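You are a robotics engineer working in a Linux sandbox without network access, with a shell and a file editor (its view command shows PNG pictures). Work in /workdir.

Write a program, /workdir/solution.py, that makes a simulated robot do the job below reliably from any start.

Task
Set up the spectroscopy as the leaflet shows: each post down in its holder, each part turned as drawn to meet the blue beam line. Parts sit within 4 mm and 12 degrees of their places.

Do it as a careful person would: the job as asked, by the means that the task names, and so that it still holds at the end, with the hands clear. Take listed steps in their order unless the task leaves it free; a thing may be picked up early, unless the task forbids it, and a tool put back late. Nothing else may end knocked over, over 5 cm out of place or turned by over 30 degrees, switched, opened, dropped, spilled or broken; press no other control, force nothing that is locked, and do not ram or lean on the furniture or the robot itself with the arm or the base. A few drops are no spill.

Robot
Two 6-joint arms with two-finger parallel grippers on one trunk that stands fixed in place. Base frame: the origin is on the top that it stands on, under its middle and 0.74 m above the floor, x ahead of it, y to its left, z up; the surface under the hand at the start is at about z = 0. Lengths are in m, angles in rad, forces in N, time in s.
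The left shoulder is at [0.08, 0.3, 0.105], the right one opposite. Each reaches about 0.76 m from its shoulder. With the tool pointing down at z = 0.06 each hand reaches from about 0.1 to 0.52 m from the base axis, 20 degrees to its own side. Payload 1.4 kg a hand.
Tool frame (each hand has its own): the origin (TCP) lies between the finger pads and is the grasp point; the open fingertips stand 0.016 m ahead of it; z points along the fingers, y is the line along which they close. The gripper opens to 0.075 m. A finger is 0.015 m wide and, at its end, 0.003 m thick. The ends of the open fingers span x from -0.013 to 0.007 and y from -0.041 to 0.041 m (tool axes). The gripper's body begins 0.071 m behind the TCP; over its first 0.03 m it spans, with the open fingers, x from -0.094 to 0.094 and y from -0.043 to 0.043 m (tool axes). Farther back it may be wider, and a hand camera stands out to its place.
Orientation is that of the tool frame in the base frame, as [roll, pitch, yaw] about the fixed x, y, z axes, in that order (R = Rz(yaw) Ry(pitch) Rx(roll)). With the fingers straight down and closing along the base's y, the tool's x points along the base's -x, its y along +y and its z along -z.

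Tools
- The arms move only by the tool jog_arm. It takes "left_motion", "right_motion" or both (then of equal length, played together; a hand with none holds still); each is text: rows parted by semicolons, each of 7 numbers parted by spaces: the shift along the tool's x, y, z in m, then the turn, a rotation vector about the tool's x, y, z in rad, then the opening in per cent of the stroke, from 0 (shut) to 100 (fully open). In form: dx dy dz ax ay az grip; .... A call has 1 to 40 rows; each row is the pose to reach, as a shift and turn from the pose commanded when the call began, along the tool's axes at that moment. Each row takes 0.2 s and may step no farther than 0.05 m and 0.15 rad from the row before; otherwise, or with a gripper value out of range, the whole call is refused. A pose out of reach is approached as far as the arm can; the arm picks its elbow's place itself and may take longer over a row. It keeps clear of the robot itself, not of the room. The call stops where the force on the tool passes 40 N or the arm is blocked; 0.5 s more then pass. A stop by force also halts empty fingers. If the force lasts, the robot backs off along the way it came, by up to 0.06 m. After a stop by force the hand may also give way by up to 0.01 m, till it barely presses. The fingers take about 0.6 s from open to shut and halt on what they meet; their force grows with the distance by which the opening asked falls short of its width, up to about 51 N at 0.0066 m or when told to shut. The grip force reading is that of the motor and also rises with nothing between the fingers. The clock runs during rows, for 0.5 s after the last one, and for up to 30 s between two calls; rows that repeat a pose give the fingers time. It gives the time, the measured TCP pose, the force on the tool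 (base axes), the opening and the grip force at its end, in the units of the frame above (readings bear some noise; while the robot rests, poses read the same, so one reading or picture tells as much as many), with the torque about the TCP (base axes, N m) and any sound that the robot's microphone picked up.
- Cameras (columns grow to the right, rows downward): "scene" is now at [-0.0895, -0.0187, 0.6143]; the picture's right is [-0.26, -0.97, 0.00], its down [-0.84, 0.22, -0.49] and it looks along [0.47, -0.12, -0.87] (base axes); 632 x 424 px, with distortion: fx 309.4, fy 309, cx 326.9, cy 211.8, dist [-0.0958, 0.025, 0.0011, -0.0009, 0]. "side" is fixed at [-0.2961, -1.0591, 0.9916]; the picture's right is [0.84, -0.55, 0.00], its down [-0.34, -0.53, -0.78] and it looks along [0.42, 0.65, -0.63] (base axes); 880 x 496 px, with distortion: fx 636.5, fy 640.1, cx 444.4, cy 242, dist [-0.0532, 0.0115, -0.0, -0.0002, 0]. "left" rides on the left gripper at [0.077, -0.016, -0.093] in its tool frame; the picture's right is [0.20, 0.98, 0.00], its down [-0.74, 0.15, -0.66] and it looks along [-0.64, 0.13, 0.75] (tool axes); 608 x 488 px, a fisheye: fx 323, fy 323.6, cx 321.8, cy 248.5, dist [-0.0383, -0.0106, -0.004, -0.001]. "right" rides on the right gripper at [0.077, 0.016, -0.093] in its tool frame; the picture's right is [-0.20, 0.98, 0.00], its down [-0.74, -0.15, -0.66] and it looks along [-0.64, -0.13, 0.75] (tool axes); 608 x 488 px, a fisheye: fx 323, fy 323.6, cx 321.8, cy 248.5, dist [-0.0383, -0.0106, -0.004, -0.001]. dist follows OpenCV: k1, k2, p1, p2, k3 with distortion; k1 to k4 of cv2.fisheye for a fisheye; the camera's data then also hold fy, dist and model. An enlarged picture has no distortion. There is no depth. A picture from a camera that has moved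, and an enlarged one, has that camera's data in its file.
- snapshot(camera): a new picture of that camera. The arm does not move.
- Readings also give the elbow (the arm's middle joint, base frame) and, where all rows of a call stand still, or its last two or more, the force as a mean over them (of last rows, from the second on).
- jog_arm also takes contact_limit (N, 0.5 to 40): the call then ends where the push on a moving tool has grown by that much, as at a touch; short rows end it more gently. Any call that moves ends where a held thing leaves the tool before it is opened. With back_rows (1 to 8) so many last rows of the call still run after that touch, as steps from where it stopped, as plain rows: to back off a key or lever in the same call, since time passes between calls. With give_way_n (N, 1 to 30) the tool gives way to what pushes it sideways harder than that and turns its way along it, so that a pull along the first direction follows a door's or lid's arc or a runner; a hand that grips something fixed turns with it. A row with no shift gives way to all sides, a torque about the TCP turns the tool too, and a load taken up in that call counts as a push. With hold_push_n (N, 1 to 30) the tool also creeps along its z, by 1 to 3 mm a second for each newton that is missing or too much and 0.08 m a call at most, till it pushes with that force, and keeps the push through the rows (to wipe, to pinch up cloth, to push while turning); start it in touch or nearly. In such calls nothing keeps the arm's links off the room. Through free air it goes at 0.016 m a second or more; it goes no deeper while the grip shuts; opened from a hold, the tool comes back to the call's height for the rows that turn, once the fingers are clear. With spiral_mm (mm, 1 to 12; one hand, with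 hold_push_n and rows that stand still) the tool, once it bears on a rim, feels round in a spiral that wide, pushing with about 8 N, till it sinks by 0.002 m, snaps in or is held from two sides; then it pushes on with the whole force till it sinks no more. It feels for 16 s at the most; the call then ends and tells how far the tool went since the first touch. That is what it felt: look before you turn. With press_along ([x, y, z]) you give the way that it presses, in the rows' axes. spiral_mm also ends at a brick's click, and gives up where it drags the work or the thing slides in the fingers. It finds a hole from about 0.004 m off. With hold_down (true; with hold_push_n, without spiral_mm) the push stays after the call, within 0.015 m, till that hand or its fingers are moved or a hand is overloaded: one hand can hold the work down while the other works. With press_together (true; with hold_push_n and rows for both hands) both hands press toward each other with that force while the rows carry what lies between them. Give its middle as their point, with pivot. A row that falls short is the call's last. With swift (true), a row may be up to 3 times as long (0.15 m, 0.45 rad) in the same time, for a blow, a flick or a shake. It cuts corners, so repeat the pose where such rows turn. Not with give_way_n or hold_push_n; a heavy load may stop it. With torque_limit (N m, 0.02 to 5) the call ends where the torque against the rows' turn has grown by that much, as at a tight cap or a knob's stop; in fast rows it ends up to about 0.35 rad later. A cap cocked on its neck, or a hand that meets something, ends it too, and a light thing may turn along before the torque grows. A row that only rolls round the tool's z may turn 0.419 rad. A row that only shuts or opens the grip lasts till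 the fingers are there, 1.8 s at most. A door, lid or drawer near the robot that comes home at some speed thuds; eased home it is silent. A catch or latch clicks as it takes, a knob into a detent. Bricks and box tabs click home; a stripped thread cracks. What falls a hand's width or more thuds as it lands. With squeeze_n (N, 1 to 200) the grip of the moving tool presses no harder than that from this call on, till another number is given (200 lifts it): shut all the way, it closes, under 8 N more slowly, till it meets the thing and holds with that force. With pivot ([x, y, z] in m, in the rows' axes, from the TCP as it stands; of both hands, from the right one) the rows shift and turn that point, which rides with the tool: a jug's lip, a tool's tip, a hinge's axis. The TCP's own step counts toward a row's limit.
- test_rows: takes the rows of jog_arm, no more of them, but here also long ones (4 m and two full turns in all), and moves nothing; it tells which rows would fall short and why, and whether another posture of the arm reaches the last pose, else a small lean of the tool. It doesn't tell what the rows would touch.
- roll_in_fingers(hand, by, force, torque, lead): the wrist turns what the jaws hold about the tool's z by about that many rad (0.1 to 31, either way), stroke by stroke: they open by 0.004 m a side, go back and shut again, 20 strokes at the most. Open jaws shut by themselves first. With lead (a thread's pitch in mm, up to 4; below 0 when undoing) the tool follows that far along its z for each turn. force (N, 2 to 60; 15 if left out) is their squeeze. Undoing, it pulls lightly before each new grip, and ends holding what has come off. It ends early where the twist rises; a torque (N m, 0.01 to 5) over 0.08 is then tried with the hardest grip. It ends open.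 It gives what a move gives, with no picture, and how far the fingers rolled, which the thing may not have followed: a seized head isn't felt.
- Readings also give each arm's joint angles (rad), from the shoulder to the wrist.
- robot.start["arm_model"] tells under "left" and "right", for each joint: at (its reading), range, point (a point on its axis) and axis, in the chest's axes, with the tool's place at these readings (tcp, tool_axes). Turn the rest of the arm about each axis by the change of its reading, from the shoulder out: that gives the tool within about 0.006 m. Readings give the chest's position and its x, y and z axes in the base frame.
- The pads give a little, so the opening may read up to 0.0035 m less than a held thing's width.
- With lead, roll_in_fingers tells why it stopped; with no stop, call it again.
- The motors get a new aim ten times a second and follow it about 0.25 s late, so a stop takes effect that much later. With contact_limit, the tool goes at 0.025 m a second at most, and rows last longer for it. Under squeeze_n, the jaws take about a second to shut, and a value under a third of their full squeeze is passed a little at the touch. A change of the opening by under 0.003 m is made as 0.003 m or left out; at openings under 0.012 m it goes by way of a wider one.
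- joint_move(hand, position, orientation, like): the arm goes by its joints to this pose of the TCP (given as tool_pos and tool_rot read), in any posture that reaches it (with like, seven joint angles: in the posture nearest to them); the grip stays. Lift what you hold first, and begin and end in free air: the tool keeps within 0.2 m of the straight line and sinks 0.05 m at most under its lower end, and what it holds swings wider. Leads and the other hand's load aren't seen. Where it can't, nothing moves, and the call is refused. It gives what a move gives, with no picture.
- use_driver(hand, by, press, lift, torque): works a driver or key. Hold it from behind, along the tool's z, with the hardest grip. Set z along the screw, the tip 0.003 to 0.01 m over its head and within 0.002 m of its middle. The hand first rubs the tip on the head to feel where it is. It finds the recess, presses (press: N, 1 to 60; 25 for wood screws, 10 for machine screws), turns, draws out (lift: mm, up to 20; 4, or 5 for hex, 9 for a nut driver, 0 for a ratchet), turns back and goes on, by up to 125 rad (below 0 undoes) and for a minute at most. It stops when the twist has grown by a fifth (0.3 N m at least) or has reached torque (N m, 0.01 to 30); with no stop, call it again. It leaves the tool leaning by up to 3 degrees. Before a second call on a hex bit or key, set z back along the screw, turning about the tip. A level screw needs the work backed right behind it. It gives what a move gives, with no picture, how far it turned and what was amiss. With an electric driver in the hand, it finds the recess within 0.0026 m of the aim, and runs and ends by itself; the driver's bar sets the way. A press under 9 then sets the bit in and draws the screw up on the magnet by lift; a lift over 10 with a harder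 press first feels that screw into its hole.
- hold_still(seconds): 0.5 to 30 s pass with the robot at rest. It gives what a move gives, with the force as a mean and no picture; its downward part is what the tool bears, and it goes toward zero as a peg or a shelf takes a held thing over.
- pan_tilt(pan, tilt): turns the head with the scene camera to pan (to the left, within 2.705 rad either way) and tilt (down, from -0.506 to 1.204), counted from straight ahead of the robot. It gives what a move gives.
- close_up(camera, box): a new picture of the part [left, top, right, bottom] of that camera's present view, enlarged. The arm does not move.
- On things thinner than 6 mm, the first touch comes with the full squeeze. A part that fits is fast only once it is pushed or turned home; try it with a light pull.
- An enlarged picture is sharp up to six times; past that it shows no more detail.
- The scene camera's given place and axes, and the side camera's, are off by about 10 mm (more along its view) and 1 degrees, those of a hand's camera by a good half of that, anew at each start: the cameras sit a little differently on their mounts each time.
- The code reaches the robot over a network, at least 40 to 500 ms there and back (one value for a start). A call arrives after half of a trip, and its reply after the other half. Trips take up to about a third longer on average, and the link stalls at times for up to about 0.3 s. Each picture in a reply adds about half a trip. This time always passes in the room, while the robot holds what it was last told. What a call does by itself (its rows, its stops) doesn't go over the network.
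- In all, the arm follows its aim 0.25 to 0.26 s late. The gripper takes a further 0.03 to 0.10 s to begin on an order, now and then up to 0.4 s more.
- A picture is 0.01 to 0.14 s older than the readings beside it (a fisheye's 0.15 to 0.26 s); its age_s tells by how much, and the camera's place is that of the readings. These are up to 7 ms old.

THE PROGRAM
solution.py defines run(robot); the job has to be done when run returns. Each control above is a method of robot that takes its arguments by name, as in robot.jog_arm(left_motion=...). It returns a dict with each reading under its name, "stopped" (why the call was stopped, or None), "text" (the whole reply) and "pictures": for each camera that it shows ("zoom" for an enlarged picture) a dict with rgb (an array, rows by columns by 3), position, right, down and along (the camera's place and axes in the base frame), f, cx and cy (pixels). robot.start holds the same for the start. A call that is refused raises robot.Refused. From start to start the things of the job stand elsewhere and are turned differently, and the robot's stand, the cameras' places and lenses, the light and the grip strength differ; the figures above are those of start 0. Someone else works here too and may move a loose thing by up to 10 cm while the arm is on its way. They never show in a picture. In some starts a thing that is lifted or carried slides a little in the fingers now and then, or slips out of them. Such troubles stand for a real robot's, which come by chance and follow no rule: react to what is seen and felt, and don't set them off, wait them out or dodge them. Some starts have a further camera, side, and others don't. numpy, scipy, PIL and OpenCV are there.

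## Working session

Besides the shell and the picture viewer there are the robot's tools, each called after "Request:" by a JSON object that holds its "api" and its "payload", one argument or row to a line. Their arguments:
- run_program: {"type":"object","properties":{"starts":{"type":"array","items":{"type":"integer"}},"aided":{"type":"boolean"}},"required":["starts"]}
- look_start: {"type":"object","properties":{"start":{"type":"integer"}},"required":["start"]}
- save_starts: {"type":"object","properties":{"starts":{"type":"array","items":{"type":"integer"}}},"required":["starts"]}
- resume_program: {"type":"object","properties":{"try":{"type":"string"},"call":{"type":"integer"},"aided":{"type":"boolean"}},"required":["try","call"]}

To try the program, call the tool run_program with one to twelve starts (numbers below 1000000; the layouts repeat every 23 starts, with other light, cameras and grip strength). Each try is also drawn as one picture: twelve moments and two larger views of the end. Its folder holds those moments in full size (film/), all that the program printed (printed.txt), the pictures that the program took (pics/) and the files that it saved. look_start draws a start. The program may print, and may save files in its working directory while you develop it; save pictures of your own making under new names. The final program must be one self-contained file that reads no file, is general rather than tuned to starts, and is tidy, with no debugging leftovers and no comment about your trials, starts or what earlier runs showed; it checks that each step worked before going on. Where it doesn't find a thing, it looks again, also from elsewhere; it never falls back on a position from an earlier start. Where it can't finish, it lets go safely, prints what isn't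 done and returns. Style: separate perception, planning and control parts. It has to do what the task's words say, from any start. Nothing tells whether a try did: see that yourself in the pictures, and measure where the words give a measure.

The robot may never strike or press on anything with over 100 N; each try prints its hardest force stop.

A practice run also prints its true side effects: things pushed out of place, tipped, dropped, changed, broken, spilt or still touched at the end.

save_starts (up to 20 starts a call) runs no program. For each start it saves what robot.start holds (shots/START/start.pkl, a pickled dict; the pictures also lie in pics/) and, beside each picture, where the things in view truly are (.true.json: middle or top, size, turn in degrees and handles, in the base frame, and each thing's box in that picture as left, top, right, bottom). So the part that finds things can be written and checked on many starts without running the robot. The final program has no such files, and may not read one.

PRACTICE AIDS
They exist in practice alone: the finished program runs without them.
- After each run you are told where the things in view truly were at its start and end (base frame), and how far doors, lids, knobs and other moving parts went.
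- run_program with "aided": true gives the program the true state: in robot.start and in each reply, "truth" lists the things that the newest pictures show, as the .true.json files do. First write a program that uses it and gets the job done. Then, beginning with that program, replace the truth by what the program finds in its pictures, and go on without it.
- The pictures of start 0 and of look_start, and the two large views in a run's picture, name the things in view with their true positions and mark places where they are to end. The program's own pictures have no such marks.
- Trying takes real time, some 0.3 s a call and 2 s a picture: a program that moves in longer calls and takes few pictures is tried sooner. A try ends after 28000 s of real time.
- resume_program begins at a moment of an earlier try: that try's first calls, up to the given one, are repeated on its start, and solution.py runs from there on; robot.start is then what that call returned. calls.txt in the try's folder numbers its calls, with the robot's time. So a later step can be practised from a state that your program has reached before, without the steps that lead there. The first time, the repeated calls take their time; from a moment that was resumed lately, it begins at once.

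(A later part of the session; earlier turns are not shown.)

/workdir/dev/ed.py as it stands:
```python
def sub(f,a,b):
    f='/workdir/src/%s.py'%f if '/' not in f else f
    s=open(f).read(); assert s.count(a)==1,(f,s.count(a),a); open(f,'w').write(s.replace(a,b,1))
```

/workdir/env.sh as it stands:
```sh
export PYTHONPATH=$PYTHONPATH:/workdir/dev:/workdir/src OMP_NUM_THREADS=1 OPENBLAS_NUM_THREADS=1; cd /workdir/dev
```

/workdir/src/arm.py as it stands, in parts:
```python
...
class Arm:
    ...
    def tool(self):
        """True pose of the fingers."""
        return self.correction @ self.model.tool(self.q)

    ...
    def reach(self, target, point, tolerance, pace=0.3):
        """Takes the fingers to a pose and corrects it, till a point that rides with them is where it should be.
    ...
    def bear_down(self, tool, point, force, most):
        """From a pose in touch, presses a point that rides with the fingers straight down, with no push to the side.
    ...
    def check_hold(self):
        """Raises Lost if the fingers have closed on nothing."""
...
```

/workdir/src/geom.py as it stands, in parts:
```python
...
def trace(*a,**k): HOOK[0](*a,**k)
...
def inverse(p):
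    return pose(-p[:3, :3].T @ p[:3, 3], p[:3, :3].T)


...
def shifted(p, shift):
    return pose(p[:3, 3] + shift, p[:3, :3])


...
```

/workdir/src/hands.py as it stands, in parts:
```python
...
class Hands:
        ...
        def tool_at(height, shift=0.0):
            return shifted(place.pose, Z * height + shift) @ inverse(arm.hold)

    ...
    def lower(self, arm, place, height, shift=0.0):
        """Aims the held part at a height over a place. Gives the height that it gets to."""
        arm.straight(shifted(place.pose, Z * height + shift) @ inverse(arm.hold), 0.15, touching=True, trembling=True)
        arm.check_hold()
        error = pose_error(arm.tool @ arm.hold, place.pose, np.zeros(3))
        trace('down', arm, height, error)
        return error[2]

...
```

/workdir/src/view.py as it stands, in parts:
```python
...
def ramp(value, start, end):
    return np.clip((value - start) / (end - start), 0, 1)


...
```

```bash
cd /workdir; cat src/plan.py
```

```text
from space import *
#--
# ======================================================================
# Planning, part 2: grasps, and the transfers that take a part to its place
# ======================================================================

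BACK = 38 * MM
TIGHT = 2.5 * MM
TRANSFER_COST = 3.0
# How much wider than a part the fingers open, and where on their pads they take it, each with its cost.
SLACKS = ((16 * MM, 0.0), (8 * MM, 1.0))
PAD_POINTS = ((PAD, 0.0), (np.array([-0.5, 0, 11]) * MM, 0.9), (np.array([0.5, 0, 14.5]) * MM, 3.0))


class Grasp:
    """A pose of the tool in a part's frame. The part's own shape leaves the fingers so much slack."""

    def __init__(self, tool, width, slack, cost):
        self.tool, self.width, self.slack, self.cost = tool, width, slack, cost


@lru_cache(maxsize=None)
def grasps_of(kind, count):
    """Every way to bring the fingers to one of a kind's grips, from so many directions round each."""
    grasps, shape = [], kind.shape

    def is_clear(tool, balls):
        centres = apply(tool, balls[:, :3])
        near = np.all(np.abs(centres - shape.middle) < shape.high - shape.middle + 1.2 * balls[:, 3:] + MM, axis=1)
        return not near.any() or (shape.distances(centres[near]) - 1.2 * balls[near, 3]).min() > MM

    def is_flat(point, axis, width, along):
        faces = point - 6 * MM * along + np.outer(SIGNS, axis) * width / 2
        return shape.depths(faces).min(1).max() < 0.7 * MM

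    for point, axis, width, cost in kind.grips:
        shut = hand_balls(width + 3 * MM, 0)
        sweeps = [np.concatenate([hand_balls(width + slack * share, 0) - (0, 0, back, 0) for share in (0.6, 1)
                                  for back in (0, 7 * MM, 15 * MM, 25 * MM, BACK)]) for slack, _ in SLACKS]
        first = unit(np.cross(axis, X if abs(axis[0]) < 0.9 else Y))
        for closing, along in ((s * axis, turn(axis * 2 * np.pi * k / count) @ first) for s in SIGNS for k in range(count)):
            axes = np.c_[np.cross(closing, along), closing, along]
            for pad, surcharge in PAD_POINTS[:2 + is_flat(point, axis, width, along)]:
                tool = pose(point - axes @ pad, axes)
                if (along[2] < 0.3 or not kind.has_post or not kind.stands) and is_clear(tool, shut):
                    slack = next((slack for (slack, _), sweep in zip(SLACKS, sweeps) if is_clear(tool, sweep)), None)
                    grasps += [Grasp(tool, width, slack, cost + surcharge)] if slack else []
    return grasps


class Place:
    """A pose in which a part may be left: in a holder (by number), on carriers, or loose."""

    def __init__(self, where, cost=0.0, holder=None, carriers=(), final=False):
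        self.pose, self.cost, self.holder, self.carriers, self.final = where, cost, holder, carriers, final
        self.lift = 41 * MM if holder is not None else 30 * MM


class Rating:
    """What each grasp costs each arm at a place: to hold the part there (0), and to lift it too (1).

    Till an entry is checked for room, its cost is the least that it could be."""

    def __init__(self, place, count):
        self.place, self.costs = place, np.full((2, 2, count), np.inf)
        self.q, self.openings = np.zeros((3, 2, count, 6), np.float32), np.zeros((2, count))
        self.checked, self.batch = np.zeros((2, count), bool), 8


class Transfer:
    """One grasp of one arm takes a part from place to place, or swings it round in its holder."""

    def __init__(self, arm, grasp, source, target, openings, cost=0.0, swing=None):
        self.arm, self.grasp, self.source, self.target = arm, grasp, source, target
        self.openings, self.cost, self.swing = openings, cost, swing


def holder_of(world, part):
    """Number of the holder that a part's post is in, or None."""
    local = inverse(world.board) @ part.pose
    distances = np.linalg.norm(HOLDERS - local[:2, 3], axis=1)
    inside = distances.min() < 5 * MM and local[2, 2] > 0.98 and local[2, 3] < HOLDER_TOP - 5 * MM
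    return int(distances.argmin()) if part.kind.has_post and inside else None


def in_holder(world, number, yaw):
    return world.board @ pose((*HOLDERS[number], HOLDER_FLOOR), turn(Z * yaw))


class Planner:
    """Finds the cheapest chain of transfers that brings one part to one of its goals.

    Shunned are tool poses (arm, pose, cost) at which something went wrong before. Ignored things count as absent."""

    def __init__(self, world, arms, space_of, part, grasps, shunned, ignored=()):
        self.world, self.arms, self.space_of, self.part = world, arms, space_of, part
        self.grasps, self.shunned, self.ignored = list(grasps), shunned, [part, *ignored]
        self.bearer = next((arm for arm in arms if arm.held is part), None)
        if self.bearer:
            self.grasps.append(Grasp(inverse(self.bearer.hold), self.bearer.grasp.width, self.bearer.grasp.slack, 0.0))
        self.tools, self.widths, self.slacks, self.own_costs = (
            np.array([getattr(grasp, name) for grasp in self.grasps]) for name in ("tool", "width", "slack", "cost"))
        self.start = self.rate(Place(part.pose, holder=None if self.bearer else holder_of(world, part),
                                     carriers=world.under(part)))
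        self.riders = [rider for rider in world.riders(part) if rider not in ignored]
        if self.riders:
            self.start.costs[1] = np.inf
        if self.bearer:
            self.start.costs[:], self.start.checked[:] = np.inf, True
            self.start.costs[1, arms.index(self.bearer), -1] = 0

    def rate(self, place):
        """Rates the grasps at a place by reach, by lean and by how flatly the camera looks."""
        rating, tools = Rating(place, len(self.grasps)), place.pose @ self.tools
        tips = np.array([(x, y, 15.5, 0) for x in (-5.3, 6.6) for y in (-1, 1)]) * MM
        heights = [moved_balls(tools, balls)[..., 2] - balls[:, 3] for balls in (tips, HAND_CORNERS)]
        floor = BOARD_TOP if place.holder is not None else 0.0
        numbers = np.flatnonzero((heights[0].min(1) - np.abs(tools[:, 2, 1]) * self.widths / 2 > floor)
                                 & (heights[1].min(1) > floor) & (tools[:, 2, 2] < -0.07))
        tools = tools[numbers]
        for side, arm in enumerate(self.arms):
            q, margins = arm.solve(np.array([tools, tools @ pose(-Z * BACK), pose(Z * place.lift) @ tools]))
            margins = np.minimum.accumulate(np.where(np.abs(q - q[0]).max(2) < 0.8, margins, -1))[1:]
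            cost = (np.arccos(-tools[:, 2, 2].clip(-1, 1)) / 0.9) ** 2 + self.own_costs[numbers] / 2
            cost += 1.2 * ramp(tools[:, 2, :3] @ unit(arm.model.camera[:3, 3] - PAD), 0.65, 0.25)
            for tool, surcharge in ((tool, surcharge) for other, tool, surcharge in self.shunned if other is arm):
                apart = np.linalg.norm((tools - tool)[:, :3] / (0.6, 0.6, 0.6, 0.03), axis=(1, 2))
                cost = cost + surcharge * np.exp(-apart ** 2)
            rating.q[:, side, numbers] = q
            rating.costs[:, side, numbers] = np.where(margins > 0.03, cost + 1.5 * ramp(margins, 0.15, 0.03), np.inf)
        return rating

    def check(self, rating, side, order):
        """Adds the cost of lacking room and sight to a batch of an arm's grasps, taken in this order."""
        numbers = order[~rating.checked[side, order] & np.isfinite(rating.costs[0, side, order])][:rating.batch]
        rating.checked[side, numbers], rating.batch = True, min(2 * rating.batch, 128)
        arm, place = self.arms[side], rating.place
        space, least = self.space_of(arm, self.ignored, place.carriers), np.full((2, len(numbers)), np.inf)
        lens, tools, widths = arm.model.camera[:3, 3], place.pose @ self.tools[numbers], self.widths[numbers]
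        shut = np.zeros(len(numbers))
        for width in np.unique(widths):
            shut[widths == width] = space.room(moved_balls(tools[widths == width], finger_balls(width)))
        for slack, surcharge in SLACKS:
            openings = np.minimum(widths + slack, STROKE)
            worth = (self.slacks[numbers] >= slack) & (least[1] > surcharge + 0.5)
            for opening in np.unique(openings[worth]):
                some = np.flatnonzero(worth & (openings == opening))
                taken, backed, lifted = rating.q[:, side, numbers[some]].astype(float)
                q = np.r_[np.linspace(taken, backed, 4), [lifted]].reshape(-1, 6)
                room, own = np.minimum.accumulate(space.gaps(q, opening)[:2].reshape(2, 5, -1), axis=1)[:, -2:]
                room = np.minimum(room, shut[some])
                costs = 5 * ramp(room, 15 * MM, TIGHT) ** 2 + 5 * ramp(own, 25 * MM, 4 * MM) ** 2 + surcharge
                costs += 14 * ramp(room, TIGHT, MM) + 14 * ramp(own, 4 * MM, -MM)
                costs[(room < MM) | (own < -MM)] = np.inf
                better = (costs[1] < least[1, some]) | (np.isinf(least[1, some]) & (costs[0] < least[0, some]))
                least[:, some[better]], rating.openings[side, numbers[some[better]]] = costs[:, better], opening
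        sight = np.array([(*(lens + share * (PAD - lens)), (4 + 10 * share) * MM) for share in (0.25, 0.4, 0.55, 0.7)])
        least += 4 * ramp(space.room(moved_balls(tools, sight)), 0, -10 * MM)
        if place.holder is not None or place.final:
            cameras = arm.model.tool(rating.q[2, side, numbers].astype(float)) @ arm.model.camera
            sights = apply(self.world.board, DOTS) - cameras[:, None, :3, 3]
            dots = ((unit(sights) @ cameras[:, :3, 2:3])[..., 0] > 0.8).sum(1)
            least += 2 * ramp(dots, 25, 5)
        rating.costs[:, side, numbers] += least

    def cost_of_picking(self):
        while True:
            costs = self.start.costs[1]
            side, number = np.unravel_index(np.argmin(costs), costs.shape)
            if self.start.checked[side, number] or np.isinf(costs[side, number]):
                return costs[side, number]
            self.check(self.start, side, np.argsort(costs[side], kind="stable"))

    def links(self, source, ratings):
        """The best transfer from a rated place to each of the others: (target, cost, costs, ratings passed, swing)."""
        for target in ratings:
            yield target, source.costs[1] + target.costs[1], [source, target], None
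        ring = [rating for rating in ratings if rating.place.holder == source.place.holder is not None]
        for sign in SIGNS:
            swings = [(sign * (heading(r.place.pose) - heading(source.place.pose)) + 0.01) % (2 * np.pi) - 0.01
                      for r in ring]
            passed, last_swing, worst = [source], 0.0, source.costs[0]
            for swing, target in sorted(zip(swings, ring), key=lambda pair: pair[0]):
                if swing - last_swing > 0.6:
                    break
                steady = np.abs(target.q[0] - passed[-1].q[0]).max(2) < 1.0
                worst = np.where(steady, np.maximum(worst, target.costs[0]), np.inf)
                passed, last_swing = passed + [target], swing
                yield target, source.costs[0] + worst + 0.2 * swing - 1.0, passed, sign * swing

    def shortest(self, ratings, limit):
        """Cost and links of the cheapest chain by the ratings as they stand."""
        chains, done = {self.start: (0.0, [])}, set()
        to_come = TRANSFER_COST - 1 + min(rating.costs[0].min() for rating in ratings if rating.place.final), 0.0
        while len(done) < len(chains):
            source = min((r for r in chains if r not in done), key=lambda r: chains[r][0] + to_come[r.place.final])
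            cost, chain = chains[source]
            if source.place.final:
                return cost, chain
            done.add(source)
            for target, costs, passed, swing in self.links(source, ratings):
                total = cost + TRANSFER_COST + costs.min() + target.place.cost
                if total + to_come[target.place.final] < limit and total < chains.get(target, (np.inf,))[0]:
                    chains[target] = (total, chain + [(costs, passed, swing)])
        return np.inf, []

    def cheapest(self, ratings, limit=60.0):
        """Checks the room along the cheapest chain till one holds. Gives its cost and its transfers."""
        while True:
            cost, chain = self.shortest(ratings, limit)
            transfers, sure = [], True
            for costs, passed, swing in chain:
                side, number = np.unravel_index(np.argmin(costs), costs.shape)
                for rating in passed:
                    if not rating.checked[side, number]:
                        self.check(rating, side, np.argsort(costs[side], kind="stable"))
                        sure = False
                ends = passed[0], passed[-1]
                transfers.append(Transfer(self.arms[side], self.grasps[number], *(end.place for end in ends),
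                                          [end.openings[side, number] for end in ends], costs[side, number], swing))
            if sure:
                return cost, transfers

    def is_free(self, place, margin):
        points, holder = apply(place.pose, self.part.shape.hull_points), place.holder
        passed = [self.world.plate, *self.ignored, *self.riders, *place.carriers]
        return all(thing.shape.distances(apply(inverse(thing.pose), points)).min() > margin
                   for thing in self.world.things(but=passed + ([] if holder is None else [self.world.holders[holder]]))
                   if np.linalg.norm(thing.centre - points[0]) < thing.shape.radius + 0.15)

    def holder_places(self, number, yaws, cost):
        places = [Place(in_holder(self.world, number, yaw), cost, number) for yaw in yaws]
        return [place for place in places if self.is_free(place, 3 * MM)]

    def table_spots(self):
        """Free spots of the table, among the things that are known to stand on it."""
        things, kind = self.world.things(but=[self.part]), self.part.kind
        hull = ConvexHull([thing.centre[:2] for thing in things + [self.part]] + self.world.trodden).equations
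        spots, chosen = grid_over(((0.15, 0.55), (-0.6, 0.6)), 0.02), []
        spots = spots[(spots[:, :2] @ hull[:, :2].T + hull[:, 2]).max(1) < 0]
        room = np.min([thing.shape.distances(apply(inverse(thing.pose), spots + Z * z)) for thing in things
                       for z in (0.02, 0.07)], axis=0)
        room = np.minimum(room - kind.shape.radius, 0.05)
        for wish in [self.part.centre] + [(x, y * s, 0) for x, y in ((0.25, 0.05), (0.35, 0.35)) for s in SIGNS]:
            apart = np.min([np.linalg.norm(spots - other, axis=1) for other in chosen + [Z]], axis=0)
            chosen.append(spots[np.argmax(room - 0.15 * np.linalg.norm(spots - wish, axis=1) - (apart < 0.08))])
        return chosen

    def table_places(self):
        """Places on the table, with the part lying as it does or, by a quarter turn at most, nearer to its usual way.

        To lay down a part that stands on its post is costly, and to balance it on its post is the last resort."""
        shape, kind, up = self.part.shape, self.part.kind, self.part.pose[2, :3]
        rests = [rest @ twin[:3, :3] for rest in kind.usual_rests + kind.other_rests for twin in kind.symmetries]
        steady = [rest for rest in rests if not kind.has_post or rest[2, 2] < 0.9]
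        present = max(steady, key=lambda rest: rest[2] @ up)
        usual = kind.usual_rests[0] if not kind.has_post or not kind.stands else present
        between = max(steady, key=lambda rest: min(rest[2] @ up, rest[2] @ usual[2]))
        chosen = [usual] if kind.name == "cell" and abs(up[0]) < 0.5 else [present, between, usual]
        chosen += [np.eye(3)] * (kind.has_post and kind.stands)
        chosen = [rest for k, rest in enumerate(chosen) if all(rest[2] @ other[2] < 0.99 for other in chosen[:k])]
        poses = [pose(spot - rotation @ shape.middle * (1, 1, 0) - Z * lowest(shape, pose(rotation=rotation)), rotation)
                 for spot in self.table_spots() for rotation in (spin @ rest for rest in chosen for spin in spins(8))]
        places = [Place(where, 1.5 + kind.has_post * (10.0 if where[2, 2] > 0.9 else 4.5 * (up[2] > 0.9)))
                  for where in poses]
        return [place for place in places if self.is_free(place, 10 * MM) and PLATE.distances(
            apply(inverse(self.world.board) @ place.pose, shape.hull_points) * (1, 1, 0) + Z * 0.015).min() > 5 * MM]

    def spare_places(self, barred=None):
        """Places to leave the part in for a while: empty holders other than the barred one, and the table."""
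        taken = [barred] + [holder_of(self.world, part) for part in self.world.parts if not part.held]
        numbers = [number for number in range(len(HOLDERS)) if number not in taken and self.part.kind.has_post]
        return [place for number in numbers
                for place in self.holder_places(number, np.arange(6) * np.pi / 3, 1.0)] + self.table_places()

    def leave(self, places):
        """Transfers that bring the part to any one of the places."""
        ratings = [self.rate(Place(p.pose, p.cost, p.holder, p.carriers, final=True)) for p in places]
        transfers = self.cheapest(ratings)[1] if places else []
        for transfer in transfers:
            transfer.target = next(place for place in places if place.pose is transfer.target.pose)
        return transfers

    def plan(self, goals, thorough):
        """Cost and transfers to one of the goals, by way of other places only where that pays."""
        if not self.is_free(goals[0], MM):
            return np.inf, []
        ratings, own = [self.rate(goal) for goal in goals], goals[0].holder
        best = self.cheapest(ratings)
        if own is not None and (best[0] > TRANSFER_COST + 5 or self.start.place.holder == own):
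            yaw = heading(inverse(self.world.board) @ goals[0].pose)
            yaws = [yaw + k * np.pi / 6 for k in range(12) if k % (12 // self.part.kind.fold)]
            ratings += [self.rate(place) for place in self.holder_places(own, yaws, 0.0)]
            best = self.cheapest(ratings)
        if thorough and best[0] > 2 * TRANSFER_COST + 6 and np.isfinite(self.start.costs[1]).any():
            ratings += [self.rate(place) for place in self.spare_places(own)]
            best = self.cheapest(ratings, min(best[0] + 0.01, 60.0))
        return best
```

```bash
cd /workdir; cat dev/ed.py; cat dev/tracer.py; cat dev/wrapper.py; cat dev/t8.py; cat src/geom.py
```

```text
def sub(f,a,b):
    f='/workdir/src/%s.py'%f if '/' not in f else f
    s=open(f).read(); assert s.count(a)==1,(f,s.count(a),a); open(f,'w').write(s.replace(a,b,1))
"""dev logging behind the trace() hook; the log goes to log.txt in the run's folder"""
import time,pickle,os
from job import *
np.set_printoptions(precision=1,suppress=True,linewidth=200)
T0=time.time(); F=open('log.txt','w'); N=[0]; CLOCK=[0]; MOVES=[]; ST=[0]
def log(*a): print('[%4.0f %4.0f]'%(time.time()-T0,CLOCK[0]),*a,file=F,flush=True)
def e6(e): return '%s %s'%(e[:3]*1e3,np.degrees(e[3:]))
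def packed(view): p=view.__dict__; return {k:(cv2.imencode('.png',p[k])[1] if k=='rgb' else p[k]) for k in('rgb','size','focal','centre','lens','dist','stated','pose')}
def shot(view,things,tag,extra=None):
    N[0]+=1; name='v%03d_%s'%(N[0],tag.replace(' ',''))
    p=view.__dict__; pickle.dump(({k:(cv2.imencode('.png',p[k])[1] if k=='rgb' else p[k]) for k in('rgb','size','focal','centre','lens','dist','stated','pose')},[(k,w) for k,w in things],extra),open(name+'.pkl','wb')); return name
def dump_world(s,name):
    W=s.world; pickle.dump(dict(board=W.board,stands=[(STANDS.index(t.shape),t.pose) for t in W.stands],leaflet=[t.pose for t in W.leaflet],parts=[(p.kind.name,p.pose) for p in W.parts],models=[(a.model.errors,a.model.camera) for a in s.arms]),open(name,'wb'))
def describe(t):
    T=t.target; return '%s%s w%d/%d/%d lean %d/%d %s'%(t.arm.side[0].upper(),'~' if t.swing is not None else '',t.grasp.width*1e3,t.openings[0]*1e3,t.openings[1]*1e3,*(np.degrees(np.arccos(-(p.pose@t.grasp.tool)[2,2])) for p in(t.source,T)),'goal' if T.final else 'H%d'%T.holder if T.holder is not None else 'table')
def hook(tag,*a):
    if tag=='move':
        arm,path,leads,r=a; start=arm.aim; pressing=False; arm.force=np.array(r[arm.side+'_force']); CLOCK[0]=r.get('time',0); want=arm.chain.forward(path[-1]); e=pose_error(arm.chain.forward(arm.q),want,np.zeros(3))
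        MOVES.append((arm.side,start,arm.lead,np.array(path),np.array(leads),arm.q.copy(),arm.held is not None,arm.force,arm.width))
        bad=r['stopped'] or 'out of reach' in r['text']
        log('   mv',arm.side[0],len(path),'d %.1f'%(gap(arm.chain.forward(start),want)[0]*1e3),'err',e6(e),'F',arm.force,'w %.1f'%(arm.width*1e3),'P' if pressing else '',('!! %s | %s'%(r['stopped'],[l for l in r['text'].split('\n') if 'reach' in l or 'stop' in l.lower()])) if bad else '',[l for l in r['text'].split('\n') if 'sound' in l.lower() or 'heard' in l] or '')
    elif tag=='cand': log('  cand',a[0],a[1],'%.2f %.2f w%.1f'%a[2:5],a[5].centre*1e3)
    elif tag=='fixture': log('  fixture %.2f'%a[0],None if a[1] is None else a[1][:2,3]*1e3)
    elif tag=='calshot': log('  calshot %.2f'%a[0])
    elif tag=='calibrated':
        m=a[0].model; log('calibrated',a[0].side,m.errors*1e3,(m.camera-m.stated_camera)[:3,3]*1e3)
        log('    res',np.array([np.linalg.norm(pose_error(m.tool(q)@m.camera,c,p)[:3]) for q,c,p in m.sightings])*1e3)
    elif tag=='world':
        s=a[0]
        if not os.path.exists('standpoints.pkl'): pickle.dump([([packed(v) for v in vs],[b if not isinstance(b,Thing) else (1 if b.shape is FINGERS[1] else -1,b.pose) for b in bs]) for vs,bs in a[1]],open('standpoints.pkl','wb'))
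        dump_world(s,'world%d.pkl'%N[0]); log('world',len(s.world.stands),len(s.world.leaflet),[(k.name,c) for k,c in missing_kinds(s.world)])
        for p in s.world.parts: log('    ',p.kind.name,p.centre*1e3,p.pose[2,:3],round(np.degrees(heading(p.pose))))
    elif tag=='dots': arm,cam,point=a; log('  dots',e6(pose_error(cam,arm.tool@arm.model.camera,apply(inverse(cam),point))))
    elif tag=='update':
        v,p,g,sc,ins=a; log('  update',p.kind.name,'%.2f sight %.2f'%(sc,ins),e6(pose_error(g.pose,p.pose,p.shape.middle)),'at',g.centre*1e3,shot(v,[(p.kind.name,g.pose)],p.kind.name))
    elif tag=='closed': arm,p,g,t=a; log(' closed',p.kind.name,'width %.1f of %.1f'%(arm.width*1e3,g.width*1e3),e6(pose_error(arm.tool,t,PAD)))
    elif tag=='line': log('  line',np.argmax(a[0]),np.round(a[0]*100).astype(int))
    elif tag=='steady': ST[0]=a[0]
    elif tag=='inhand':
        arm,v,w,f,sc=a; log('  inhand %.2f %.2f'%(ST[0],sc)+' SLID'*f,e6(pose_error(inverse(arm.tool)@w,arm.hold,arm.held.shape.middle)),shot(v,[(arm.held.kind.name,w)],'held',(arm.tool,arm.width,arm.hold)))
    elif tag=='down': log(' down to %.1f'%(a[1]*1e3),e6(a[2]),'F',a[0].force)
    elif tag=='plan':
        log('PLAN',a[0],'%.1f'%a[1][0],', '.join(map(describe,a[1][2])))
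    elif tag=='permits':
        if 'short' in a[0]: log('   refused',a[0][a[0].index('('):][:90])
    elif tag=='route':
        if a[1]>.001 or a[0]>16: log('   route',a[0],'lack %.1f'%(a[1]*1e3))
    elif tag=='registered':
        if np.abs(a[0][:3,3]).max()>0: log('  registered',a[0][:3,3]*1e3,a[1])
    elif tag=='holders': log('  holders',a[0],np.round(a[1]*100).astype(int))
    elif tag=='review': log('  review',a[0].kind.name,'%.2f w%.1f'%a[2:4],e6(pose_error(a[1].pose,a[0].pose,a[0].shape.middle)))
    elif tag=='error': import traceback; log('ERROR',traceback.format_exc())
    else: log(tag,*a)
HOOK[0]=hook
def finish(): import resource; log('RSS',resource.getrusage(0).ru_maxrss//1024,'CPU',round(time.process_time())); pickle.dump(MOVES,open('moves.pkl','wb'))
import os; os.environ['OMP_NUM_THREADS']=os.environ['OPENBLAS_NUM_THREADS']='1'
import sys; sys.path[:0]=['/workdir/dev','/workdir/src']
import tracer, job, builtins
def run(robot):
    job.print=lambda *a:(builtins.print(*a),tracer.log('PRINT',*a))
    tracer.pickle.dump({k:v for k,v in robot.start.items() if k!='pictures'},open('start.pkl','wb'))
    try: job.run(robot)
    finally: tracer.finish()
"""offline test of the job's planning on the surveyed worlds: python t8.py [layouts]; env JIG (mm of random shift), SEED, SHOW (cost), WHY"""
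from rp import *
import job, scout as sc
from job import *
def nm(W,t): return t.kind.name if t.kind else 'plate' if t is W.plate else 'holder' if t in W.holders else 'stand' if t in W.stands else 'leaflet' if t in W.leaflet else 'foot'
def describe(t):
    T=t.target; return '%s%s w%d/%d lean %d/%d %s'%(t.arm.side[0].upper(),'~' if t.swing is not None else '',t.grasp.width*1e3,t.openings[0]*1e3,*(np.degrees(np.arccos(-(p.pose@t.grasp.tool)[2,2])) for p in(t.source,T)),'goal' if T.final else 'H%d'%T.holder if T.holder is not None else 'table')
def culprit(W,sp,q,opening):
    all_=sp.things; sp.things=[]; g=sp.gaps(q,opening).min(1); out=[(g[0],'bounds/table'),(g[1],'self')]
    for t in all_:
        sp.things=[t]; c=sp.gaps(q,opening)[0].min()
        if c<g[0]-1e-6: out.append((c,nm(W,t)))
    sp.things=all_; return ' '.join('%s %.0f'%(n,c*1e3) for c,n in sorted(out)[:3] if c<.012)
def why(J,p,place,top=3):
    rows=[]; W=J.world
    for a in J.arms:
        sp=J.scout.space(a,[p],place.carriers)
        for g in grasps_of(p.kind,24)[::1+len(grasps_of(p.kind,24))//500]:
            T=place.pose@g.tool; q,m=a.model.solve(np.array([T,T@pose(-Z*BACK),shifted(T,Z*place.lift)]))
            if m.min()>-0.15 and T[2,2]<0.1:
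                c=sp.clearance(q,g.width+.008); rows.append((min(c.min()/.003,1+(m.min()-.03)/.03),a,g,T,q,m,c,sp))
    for _,a,g,T,q,m,c,sp in sorted(rows,key=lambda r:-r[0])[:top]: print('      ',a.side,int(g.width*1e3),T[:3,2],'m',m,'c',(c*1e3).round(),culprit(W,sp,q,g.width+.008))
def make(L,jig=0,seed=0):
    arms,W=world_of(folder(L)); rng=np.random.default_rng(seed*100+L)
    M=pose((*rng.normal(size=2)*jig*MM,0),turn(Z*rng.normal()*jig*0.002))
    W.put_board(M@W.board)
    for t in W.stands+W.leaflet+W.parts: t.pose=M@t.pose
    for a in arms: a.permits=lambda *x,**k:True; a.model.calibrated=True
    S=Scout.__new__(Scout); S.arms,S.world,S.random=arms,W,np.random.default_rng(1); S.survey=S.review=S.look_again=lambda *a:None
    sc.Scout,keep=(lambda r:S),job.Scout; job.Scout=sc.Scout; J=Job(None); job.Scout=sc.Scout=keep
    return J
def play(L,jig=0,seed=0):
    J=make(L,jig,seed); W=J.world; out=[]; t0=time.process_time(); n=[0]; order=[]; show=float(os.environ.get('SHOW',99))
    def carry_out(part,t):
        n[0]+=1; part.pose=t.target.pose; order.append(part.kind.name[:4]+('' if t.target.final else '~' if t.swing is not None else '*'))
        if t.cost>show: out.append('   %s %.1f %s'%(part.kind.name,t.cost,describe(t)))
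    def hook(tag,*a):
        if tag=='plan' and (os.environ.get('PL') or 'room' in a[0]): out.append('   PLAN %s %.1f %s'%(a[0],a[1][0],', '.join(map(describe,a[1][2]))))
    HOOK[0]=hook
    J.hands.carry_out=carry_out; J.run()
    undone=[s for s in STEPS if not J.is_done(s)]
    print('L',L,'seed',seed,'transfers',n[0],'%.0fs'%(time.process_time()-t0),'UNDONE %s'%undone if undone else '',' '.join(order) if n[0]>12 or undone else ''); out and print('\n'.join(out))
    for s in undone if os.environ.get('WHY') else ():
        if goals_of(W,s):
            for p in W.parts:
                if p.kind is STEPS[s][0] and not any(part_of(W,o,1.5) is p for o in STEPS):
                    print('   ',s,p.centre*1e3,np.round(np.degrees(heading(p.pose))),p.pose[2,:3]); why(J,p,Place(p.pose,carriers=W.under(p)),3)
                    print('     goal'); why(J,p,goals_of(W,s)[0],1)
    sys.stdout.flush(); return J
if __name__=='__main__':
    for seed in map(int,os.environ.get('SEED','0').split()):
        for L in [int(a) for a in sys.argv[1:]] or range(23):
            if folder(L): play(L,float(os.environ.get('JIG',0)),seed)
from functools import cached_property, lru_cache
import numpy as np
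import cv2
from scipy.optimize import least_squares
from scipy.spatial import ConvexHull, cKDTree
from scipy.spatial.transform import Rotation
def trace(*a,**k): HOOK[0](*a,**k)
HOOK=[lambda *a,**k:None]
#--
# ======================================================================
# What can go wrong
# ======================================================================

class Trouble(Exception):
    """A step did not go as planned. Trying it the same way again counts as costlier by so much."""

    cost = 2.0


class Barred(Trouble):
    """The arm can't get to a pose."""

    cost = 8.0


class Changed(Trouble):
    """Things are not as they were when the step was planned."""

    cost = 0.3


class BoardInDoubt(Trouble):
    """The breadboard may not be where it was."""

    cost = 1.0


class Lost(Trouble):
    """A part is not where it was thought to be."""

    def __init__(self, part, how):
        super().__init__(f"the {part.kind.name} {how}")
        self.part = part


# ======================================================================
# Geometry: poses are 4 x 4 matrices, lengths in m, angles in rad
# ======================================================================

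MM = 0.001
X, Y, Z = np.eye(3)


def unit(v):
    v = np.asarray(v, float)
    return v / (np.linalg.norm(v, axis=-1, keepdims=True) + 1e-12)


def turn(vector):
    """Rotation matrix of a rotation vector."""
    return cv2.Rodrigues(np.asarray(vector, float).reshape(3, 1))[0]


def turn_vector(rotation):
    return Rotation.from_matrix(rotation[:3, :3]).as_rotvec()


def turn_between(a, b):
    """Smallest rotation that takes direction a to direction b."""
    axis = np.cross(a, b)
    if np.linalg.norm(axis) < 1e-9 and np.dot(a, b) < 0:
        return turn(np.pi * unit(np.cross(a, X if abs(a[0]) < 0.9 else Y)))
    return turn(unit(axis) * np.arctan2(np.linalg.norm(axis), np.dot(a, b)))


def angle_between(a, b):
    return float(np.arctan2(np.linalg.norm(np.cross(a, b)), np.dot(a, b)))


def spins(count, whole=2 * np.pi):
    """Rotations about z, evenly spread."""
    return [turn(Z * whole * k / count) for k in range(count)]


def wrap(angle, period=2 * np.pi):
    return (angle + period / 2) % period - period / 2


def pose(position=(0, 0, 0), rotation=None):
    result = np.eye(4)
    result[:3, 3] = position
    if rotation is not None:
        result[:3, :3] = rotation
    return result


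def inverse(p):
    return pose(-p[:3, :3].T @ p[:3, 3], p[:3, :3].T)


def nudge(vector):
    """Pose of a shift and a rotation vector, given as six numbers."""
    return pose(vector[:3], turn(vector[3:6]))


def apply(p, points):
    return np.asarray(points) @ p[:3, :3].T + p[:3, 3]


def shifted(p, shift):
    return pose(p[:3, 3] + shift, p[:3, :3])


def turned_about(p, point, rotation):
    """Pose p, turned about a point of the frame that it is given in."""
    return pose(point + rotation @ (p[:3, 3] - point), rotation @ p[:3, :3])


def heading(p):
    return float(np.arctan2(p[1, 0], p[0, 0]))


def gap(a, b):
    """Distance and angle between two poses."""
    return (float(np.linalg.norm(a[:3, 3] - b[:3, 3])),
            float(np.linalg.norm(turn_vector(a[:3, :3].T @ b[:3, :3]))))


def blend(a, b, share):
    return pose(a[:3, 3] + share * (b[:3, 3] - a[:3, 3]),
                a[:3, :3] @ turn(share * turn_vector(a[:3, :3].T @ b[:3, :3])))
```

```bash
cd /workdir; cp -r src src_bak11; . ./env.sh; cat > e5.py <<'EOF'
from ed import sub
sub('hands','''            if arm.reach(tool_at(above, shift), arm.hold[:3, 3], 0.6 * MM):
                self.lower(arm, place, inside - 5.5 * MM if in_seat else -2.5 * MM, shift)
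''','''            if arm.reach(tool_at(above, shift), arm.hold[:3, 3], 0.6 * MM):
                lightly = place.holder is not None and arm.tool[2, 2] > -0.85
                self.lower(arm, place, inside + (MM if lightly else -5.5 * MM) if in_seat else -2.5 * MM, shift)
                if place.holder is not None:
                    self.work_in(arm, place)
''')
sub('hands','''    def press_home(self, arm''','''    def work_in(self, arm, place):
        """Bears straight down on a post at the mouth of its holder, for as long as it sinks.

        Merely to aim lower would push it aside, the more so the more the hand leans."""
        (depth, inside, _), last = POST_SEAT, np.inf
        for _ in range(4):
            offset = (arm.tool @ arm.hold - place.pose)[:3, 3]
            if not inside - MM < offset[2] < min(depth + 6 * MM, last - 0.5 * MM):
                break
            arm.bear_down(shifted(place.pose, offset) @ inverse(arm.hold), arm.hold[:3, 3], 3.5, 16 * MM)
            arm.check_hold()
            last = offset[2]
            trace('bear', ((arm.tool @ arm.hold - place.pose)[:3, 3] * 1e3).round(1))

    def press_home(self, arm''')
sub('plan','''            cost = (np.arccos(-tools[:, 2, 2].clip(-1, 1)) / 0.9) ** 2 + self.own_costs[numbers] / 2
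''','''            lean = np.arccos(-tools[:, 2, 2].clip(-1, 1))
            cost = (lean / 0.9) ** 2 + self.own_costs[numbers] / 2
            cost += 2 * ramp(lean, 0.7, 1.3) * (place.holder is not None)
''')
EOF
python e5.py; grep -n "def ramp" -A4 ../src/*.py; (JIG=9 timeout 3000 python t8.py 0 1 2 3 4 5 6 7 8 9 10 > /tmp/t8a.txt 2>&1 &) ; (JIG=9 timeout 3000 python t8.py 11 12 13 14 15 16 17 18 19 20 21 22 > /tmp/t8b.txt 2>&1 &); cat ../src/scout.py
```

```text
../src/view.py:160:def ramp(value, start, end):
../src/view.py-161-    return np.clip((value - start) / (end - start), 0, 1)
../src/view.py-162-
../src/view.py-163-
../src/view.py-164-def paint_fits(colours):
from goals import *
#--
# ======================================================================
# Control: moving about, and looking
# ======================================================================

HEAD_SWEEP = ((0.0, 0.0), (0.5, 0.32), (0.9, 0.64), (-0.5, -0.32), (-0.9, -0.64))
SEEN = 0.22


class Scout:
    """Takes the arms and the head round to build up and correct the picture of the table."""

    def __init__(self, robot):
        self.robot, self.head_error = robot, np.eye(4)
        self.arms = [Arm(robot, side) for side in ("left", "right")]
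        self.world = World([arm.chain.base for arm in self.arms])
        self.random, self.missed, self.board_confirmed = np.random.default_rng(1), set(), False

    def other(self, arm):
        return self.arms[self.arms[0] is arm]

    def space(self, arm, ignored=(), carriers=()):
        return Space(self.world, arm, self.other(arm), ignored, carriers)

    def go(self, arm, q, carriers=()):
        """Takes an arm to the joint angles by a free path, with the other arm out of the way."""
        if q is not PARK:
            self.park(self.other(arm))
        for _ in range(3):
            if arm.travel(self.space(arm, carriers=carriers).route(q, self.random), calm=q is not PARK):
                arm.correction = np.eye(4)
                return
            arm.check_hold()
        raise Trouble("the arm was stopped on its way")

    def tour(self, arm, target, distances, count):
        """Takes the hand's camera to viewpoints round a target; yields at each one that it gets to."""
        postures = self.space(arm).viewpoints(target, distances, count, self.random)
        while postures:
            try:
                self.go(arm, postures.pop(np.argmin(np.abs(np.array(postures) - arm.q).max(1))))
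            except Trouble as trouble:
                if isinstance(trouble, Lost):
                    raise
                continue
            yield self.look(arm, target) if arm.model.calibrated else arm.look()

    def park(self, arm):
        if np.abs(arm.q - PARK).max() > 0.15:
            self.go(arm, PARK)

    def head_picture(self, points=None):
        """The scene camera's whole view, or the part of it that shows the points, enlarged."""
        if points is None:
            view = self.head_view = View(self.robot.snapshot(camera="scene")["pictures"]["scene"])
        else:
            pixels, size = self.head_view.project(points), np.array(self.head_view.size)
            half = size * np.clip((np.ptp(pixels, axis=0) / size).max(), 1 / 6, 0.99) / 2
            middle = np.clip((pixels.min(0) + pixels.max(0)) / 2, half, size - half)
            box = [int(value) for value in np.r_[middle - half, middle + half]]
            view = View(self.robot.close_up(camera="scene", box=box)["pictures"]["zoom"])
        view.pose = view.stated @ self.head_error
        return view

    def head_standpoint(self, area):
        """Whole and enlarged views of an area from the head, with the robot's own parts that block them."""
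        for arm in self.arms:
            self.park(arm)
        views, corners = [], np.array([(a * 0.13, b * 0.19, z) for a in SIGNS for b in SIGNS for z in (0, 0.1)])
        for pan, y in HEAD_SWEEP:
            if area[1][0] - 0.16 < y < area[1][1] + 0.16:
                self.robot.pan_tilt(pan=pan, tilt=1.0)
                views.append(self.head_picture())
                views += [self.head_picture(corners + (x, y, 0)) for x in (0.12, 0.34, 0.56)
                          if area[0][0] - 0.12 < x < area[0][1] + 0.12]
        return views, [np.concatenate([POLE_BALLS[:8]] + [arm.balls() for arm in self.arms])]

    def hand_standpoint(self, arm, view):
        return [view], arm.fingers() + [np.r_[POLE_BALLS, self.other(arm).balls(), arm_balls(arm.chain, arm.q)[:13]]]

    def find_board(self, views, blockers, turns, area):
        score, board = find_fixture(views, BOARD, "black", turns, area, 9 * MM, blockers, 0.02)
        if score < 0.25:
            raise Trouble("the breadboard was not found")
        return board

    def survey(self):
        """Finds the board, calibrates the cameras and the arms on it, and finds everything else."""
        for arm in self.arms:
            for corners in ([arm.q - np.eye(6)[1] * 0.5, PARK], [PARK], [PARK]):
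                if arm.travel(corners, calm=False):
                    break
        head = views, blockers = self.head_standpoint(self.world.area)
        board = self.find_board(views[::4], blockers, spins(60), ((0.1, 0.52), (-0.48, 0.48)))
        self.head_error, board = calibrate_head(views, board, blockers)
        self.world.put_board(board)
        find_fixtures(self.world, views, blockers[0])
        find_missing(self.world, [head], [head], 0, self.world.area)
        standpoints = [head]
        for arm in sorted(self.arms, key=lambda arm: -np.linalg.norm(arm.chain.base - board[:3, 3])):
            standpoints += self.calibrate(arm)
        self.search(standpoints)
        self.world.trodden = [part.centre[:2] for part in self.world.parts]

    def calibrate(self, arm):
        """Looks at the board from several postures to learn the errors of an arm and its camera."""
        world, shots = self.world, []
        for _ in range(3):
            shots += [(view, arm.q) for view in self.tour(arm, world.board[:3, 3], (0.22, 0.32), 6)]
            if not shots:
                continue
            arm.model.camera = camera_from_fingers([shot[0] for shot in shots], arm.width, arm.model.stated_camera)
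            arm.model.sightings = []
            for view, q in shots:
                view.pose = arm.model.tool(q) @ arm.model.camera
                if fit := sight_board(view, world.board, arm.fingers(arm.model.tool(q))):
                    arm.model.learn(q, world.board @ inverse(fit[0]), apply(world.board, fit[1]))
            if len(arm.model.sightings) >= 4:
                break
        else:
            raise Trouble(f"the {arm.side} arm could not be calibrated")
        trace('calibrated', arm)
        arm.model.calibrated = True
        for view, q in shots:
            view.pose = arm.model.tool(q) @ arm.model.camera
        parked = np.r_[POLE_BALLS, self.other(arm).balls(PARK)]
        return [([view], arm.fingers(arm.model.tool(q)) + [parked]) for view, q in shots]

    def search(self, standpoints, near=()):
        """Looks for the missing parts: where they may be, then all over, and in more and more ways."""
        world, hints, visited = self.world, [], []
        for thoroughness in (0, 1):
            hints += find_missing(world, standpoints[:1], standpoints, thoroughness, world.area)
        sweep = [(arm.chain.base + (x, out * np.sign(arm.chain.base[1]), 0.03), 0.2)
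                 for arm in sorted(self.arms, key=lambda arm: -np.abs(arm.q - PARK).max())
                 for x, out in ((0.12, 0.0), (0.1, 0.2), (0.45, 0.15), (0.48, -0.15))]
        spots = [(point, 0.13) for point in near]
        while missing_kinds(world) and len(visited) < 20:
            hints = [(score, part) for score, part in hints if part.kind in dict(missing_kinds(world))
                     and all(np.linalg.norm(part.centre - spot) > 0.03 for spot in visited)]
            score, part = max(hints, key=lambda hint: hint[0], default=(0, None))
            if not spots and not sweep and score < 0.08:
                break
            spot, reach = (spots.pop() if spots else (part.centre, 0.04) if score > 0.08 + 0.02 * len(visited)
                           or not sweep else sweep.pop(0))
            visited.append(spot)
            arm = min(self.arms, key=lambda arm: np.linalg.norm(arm.chain.base - spot))
            fresh = [self.hand_standpoint(arm, view) for view in self.tour(arm, spot, (0.17, 0.28), 2)]
            standpoints += fresh
            for thoroughness in range(2 + (reach < 0.15)):
                hints += find_missing(world, fresh, standpoints, thoroughness, area_round(spot, reach, world.area))
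        find_missing(world, standpoints[:1] + standpoints[:0:-2], standpoints, 2, world.area)
        trace('world', self, standpoints)

    def nearest_arm(self, point):
        """The arm to look at a point with: the nearer one, or the one that is out already."""
        return max(self.arms, key=lambda arm: min(np.abs(arm.q - PARK).max(), 0.2) - (arm.held is not None)
                   - np.linalg.norm(arm.chain.base - point))

    def find_near(self, part):
        """Looks from several sides at where a part was, and at its seat. Tells whether it is there."""
        world, arm = self.world, self.nearest_arm(part.centre)
        views = [self.hand_standpoint(arm, view) for view in self.tour(arm, part.centre, (0.14, 0.2), 3)]
        starts = [part.pose] + [goal.pose for name in STEPS if name == part.kind.name and not part.kind.has_post
                                for goal in goals_of(world, name)[:1]]
        shift = 0.7 * MM if all(view.on_dots for (view,), _ in views) else 3 * MM
        world.parts.remove(part)
        finds = []
        for (view,), blockers in views:
            for start in starts:
                guess = Thing(part.shape, start, part.kind)
                guess.information = belief(start, 4 * MM, 0.1)[1]
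                guess = refit(view, guess, world.things() + blockers, shift)[2]
                finds.append(credit(world, shaken(view, guess, world.things() + blockers)[1], views, shift))
        world.parts.append(part)
        share, weight, again = max(finds, key=lambda find: find[0], default=(0, 0, part))
        trace('review', part, again, share, weight)
        if share < SEEN + 0.03 or weight < 0.9:
            return False
        part.pose, part.information = again.pose, again.information
        set_line_right(world, part, views, shift)
        return True

    def find_again(self, gone):
        """Looks for a part that is not where it was, and for any other that has left its place with it."""
        world = self.world
        if gone in self.on_board() and self.find_near(gone):
            return
        world.parts.remove(gone)
        head, doubted = self.head_standpoint(world.area), [gone]
        for part in [part for part in world.parts if not part.held]:
            share, weight, _ = credit(world, part, [head])
            if weight > 0.5 and share < 0.12:
                world.parts.remove(part)
                doubted.append(part)
        self.search([head], [part.centre * (1, 1, 0) + 0.03 * Z for part in doubted])
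        for part in doubted[1:]:
            if part.kind in dict(missing_kinds(world)) and not overlaps(world, part, world.parts):
                world.parts.append(part)

    def look_again(self, parts, mistrusting):
        """Checks parts from near by, and searches for what is missing; if mistrusting, also for more of their kind."""
        world, gone = self.world, [part for part in parts if not self.find_near(part)]
        world.parts, world.doubted = [part for part in world.parts if part not in gone], parts * mistrusting
        try:
            if missing_kinds(world):
                self.search([self.head_standpoint(world.area)], [part.centre for part in gone])
        finally:
            world.doubted = []

    def find_board_again(self):
        """Finds the board anew from the head. If it has moved, the parts on it have gone along."""
        world, before, self.board_confirmed = self.world, self.world.board, True
        views, blockers = self.head_standpoint(area_round(before[:3, 3], 0.15))
        turns = [before[:3, :3] @ turn(Z * angle) for angle in np.arange(-0.8, 0.81, 0.1)]
        seen = self.find_board(views, blockers, turns, area_round(before[:3, 3], 0.13))
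        fits = [(view, sight_board(view, seen, blockers)) for view in views if view.lens]
        boards = [flattened(view.pose @ fit[0]) for view, fit in fits if fit]
        trace('boards', [gap(board, before) for board in boards])
        if boards and all(np.any(np.array(gap(board, before)) > (4 * MM, 0.02)) for board in boards):
            for part in self.on_board():
                part.pose = boards[0] @ inverse(before) @ part.pose
            world.put_board(boards[0])

    def on_board(self):
        back = inverse(self.world.board)
        return [part for part in self.world.parts
                if not part.held and np.all(np.abs(apply(back, part.centre)[:2]) < PLATE.high[:2])]

    def look(self, arm, point, learning=False):
        """A picture from the hand. Dots of the board near the point correct the hand's pose."""
        view, board = arm.look(), self.world.board
        near = np.linalg.norm((point - board[:3, 3])[:2]) < 0.2
        fit = fit_dots(view, board, 6 * MM, 5, (3 * MM, 0.004)) if near else None
        if fit:
            camera = board @ inverse(fit[0])
            if learning:
                arm.model.learn(arm.q, camera, apply(board, fit[1]))
            trace('dots', arm, camera, point)
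            arm.correction = camera @ inverse(arm.model.tool(arm.q) @ arm.model.camera)
            view.pose = camera
        view.on_dots = bool(fit)
        return view

    def check_board(self, arm, view):
        """Raises BoardInDoubt if a picture from the hand shows neither dots nor holders where they should be."""
        if view.on_dots or self.board_confirmed:
            return
        things = self.world.things() + arm.fingers()
        sights = np.array([likeness(view, HOLDER, holder.pose, [thing for thing in things if thing is not holder])
                           for holder in self.world.holders])
        scores = sights[sights[:, 1] > 0.4, 0]
        trace('holders', view.on_dots, scores)
        if len(scores) > 1 and scores.max() < 0.25:
            raise BoardInDoubt("the breadboard is not seen where it was")

    def inspect(self, arm, part, shift):
        """Fits a part and its neighbours anew from the hand. Where no dots tell the hand's pose, they do."""
        world, view = self.world, self.look(arm, part.centre)
        blockers, settled = self.hand_standpoint(arm, view)[1], self.on_board()
        if part in settled:
            self.check_board(arm, view)
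        set_line_right(world, part, [([view], blockers)], shift)
        near = [thing for thing in world.parts + world.stands if thing is part or thing not in settled
                and np.linalg.norm(thing.centre - part.centre) < 0.07 + thing.shape.radius + part.shape.radius]
        fits = {thing: refit(view, thing, world.things(but=[thing]) + blockers,
                             0.7 * MM if view.on_dots and thing in settled else shift) for thing in near}
        moves = [again.centre - thing.centre for thing, (score, in_sight, again) in fits.items()
                 if score > 0.3 and in_sight > 0.4]
        back = pose(-np.median(moves, axis=0) if moves and not view.on_dots else 0)
        trace('registered', back, len(moves))
        arm.correction, view.pose = back @ arm.correction, back @ view.pose
        for thing in sorted(set(near) - set(world.stands), key=lambda thing: thing is not part):
            score, in_sight, again = fits[thing]
            again.pose = back @ again.pose
            if thing is part and score < 0.35:
                score, again = shaken(view, again, world.things(but=[part]) + blockers)
            if thing not in settled and (score < 0.33 if thing is part else score < 0.1 and in_sight > 0.7):
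                elsewhere = self.seek_nearby(view, thing, blockers)
                near_by = gap(elsewhere[1].pose, again.pose)[0] < thing.shape.radius
                score, again = elsewhere if elsewhere[0] > score + (0.05 if near_by else 0.2) else (score, again)
            if thing is part or gap(again.pose, thing.pose)[0] > 0.01:
                trace('update', view, thing, again, score, in_sight)
            if score > (SEEN if thing is part else 0.3) and (thing is part or in_sight > 0.4):
                thing.pose, thing.information = again.pose, again.information
            elif thing is part or (score < 0.1 and in_sight > 0.7 and thing.kind not in self.missed):
                self.missed.add(thing.kind)
                raise Lost(thing, "is not where it was")

    def seek_nearby(self, view, part, blockers):
        """The best score of a part round where it was, lessened for being only one view's, and the part there."""
        world, finds = self.world, [(0.0, part)]
        world.parts.remove(part)
        for thoroughness in (0, 1):
            found = search_parts(world, [view], part.kind, 1, blockers, area_round(part.centre, 0.12), thoroughness)
            finds += [(0.85 * score, grounded(world, again)) for score, again in found[:1]
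                      if score > 0.35 + 0.12 * thoroughness]
            if len(finds) > 1:
                break
        world.parts.append(part)
        return max(finds, key=lambda find: find[0])

    def review(self):
        """Looks at the parts on the board from several sides, and notes how each one stands."""
        world, arm, standpoints = self.world, self.nearest_arm(self.world.board[:3, 3]), []
        for view in self.tour(arm, world.board[:3, 3] + 0.07 * Z, (0.19, 0.26), 4):
            self.check_board(arm, view)
            standpoints.append(self.hand_standpoint(arm, view))
        for part in self.on_board():
            part.information, part.seen_in = seated_information(part), None
            set_line_right(world, part, standpoints, 0.7 * MM)
            share, weight, again = credit(world, part, standpoints, 0.7 * MM)
            trace('review', part, again, share, weight)
            if weight > 1.5 and share < 0.12:
                return self.find_again(part)
            part.pose = again.pose
            if weight < 1.2 and not world.riders(part):
                self.find_near(part)
```

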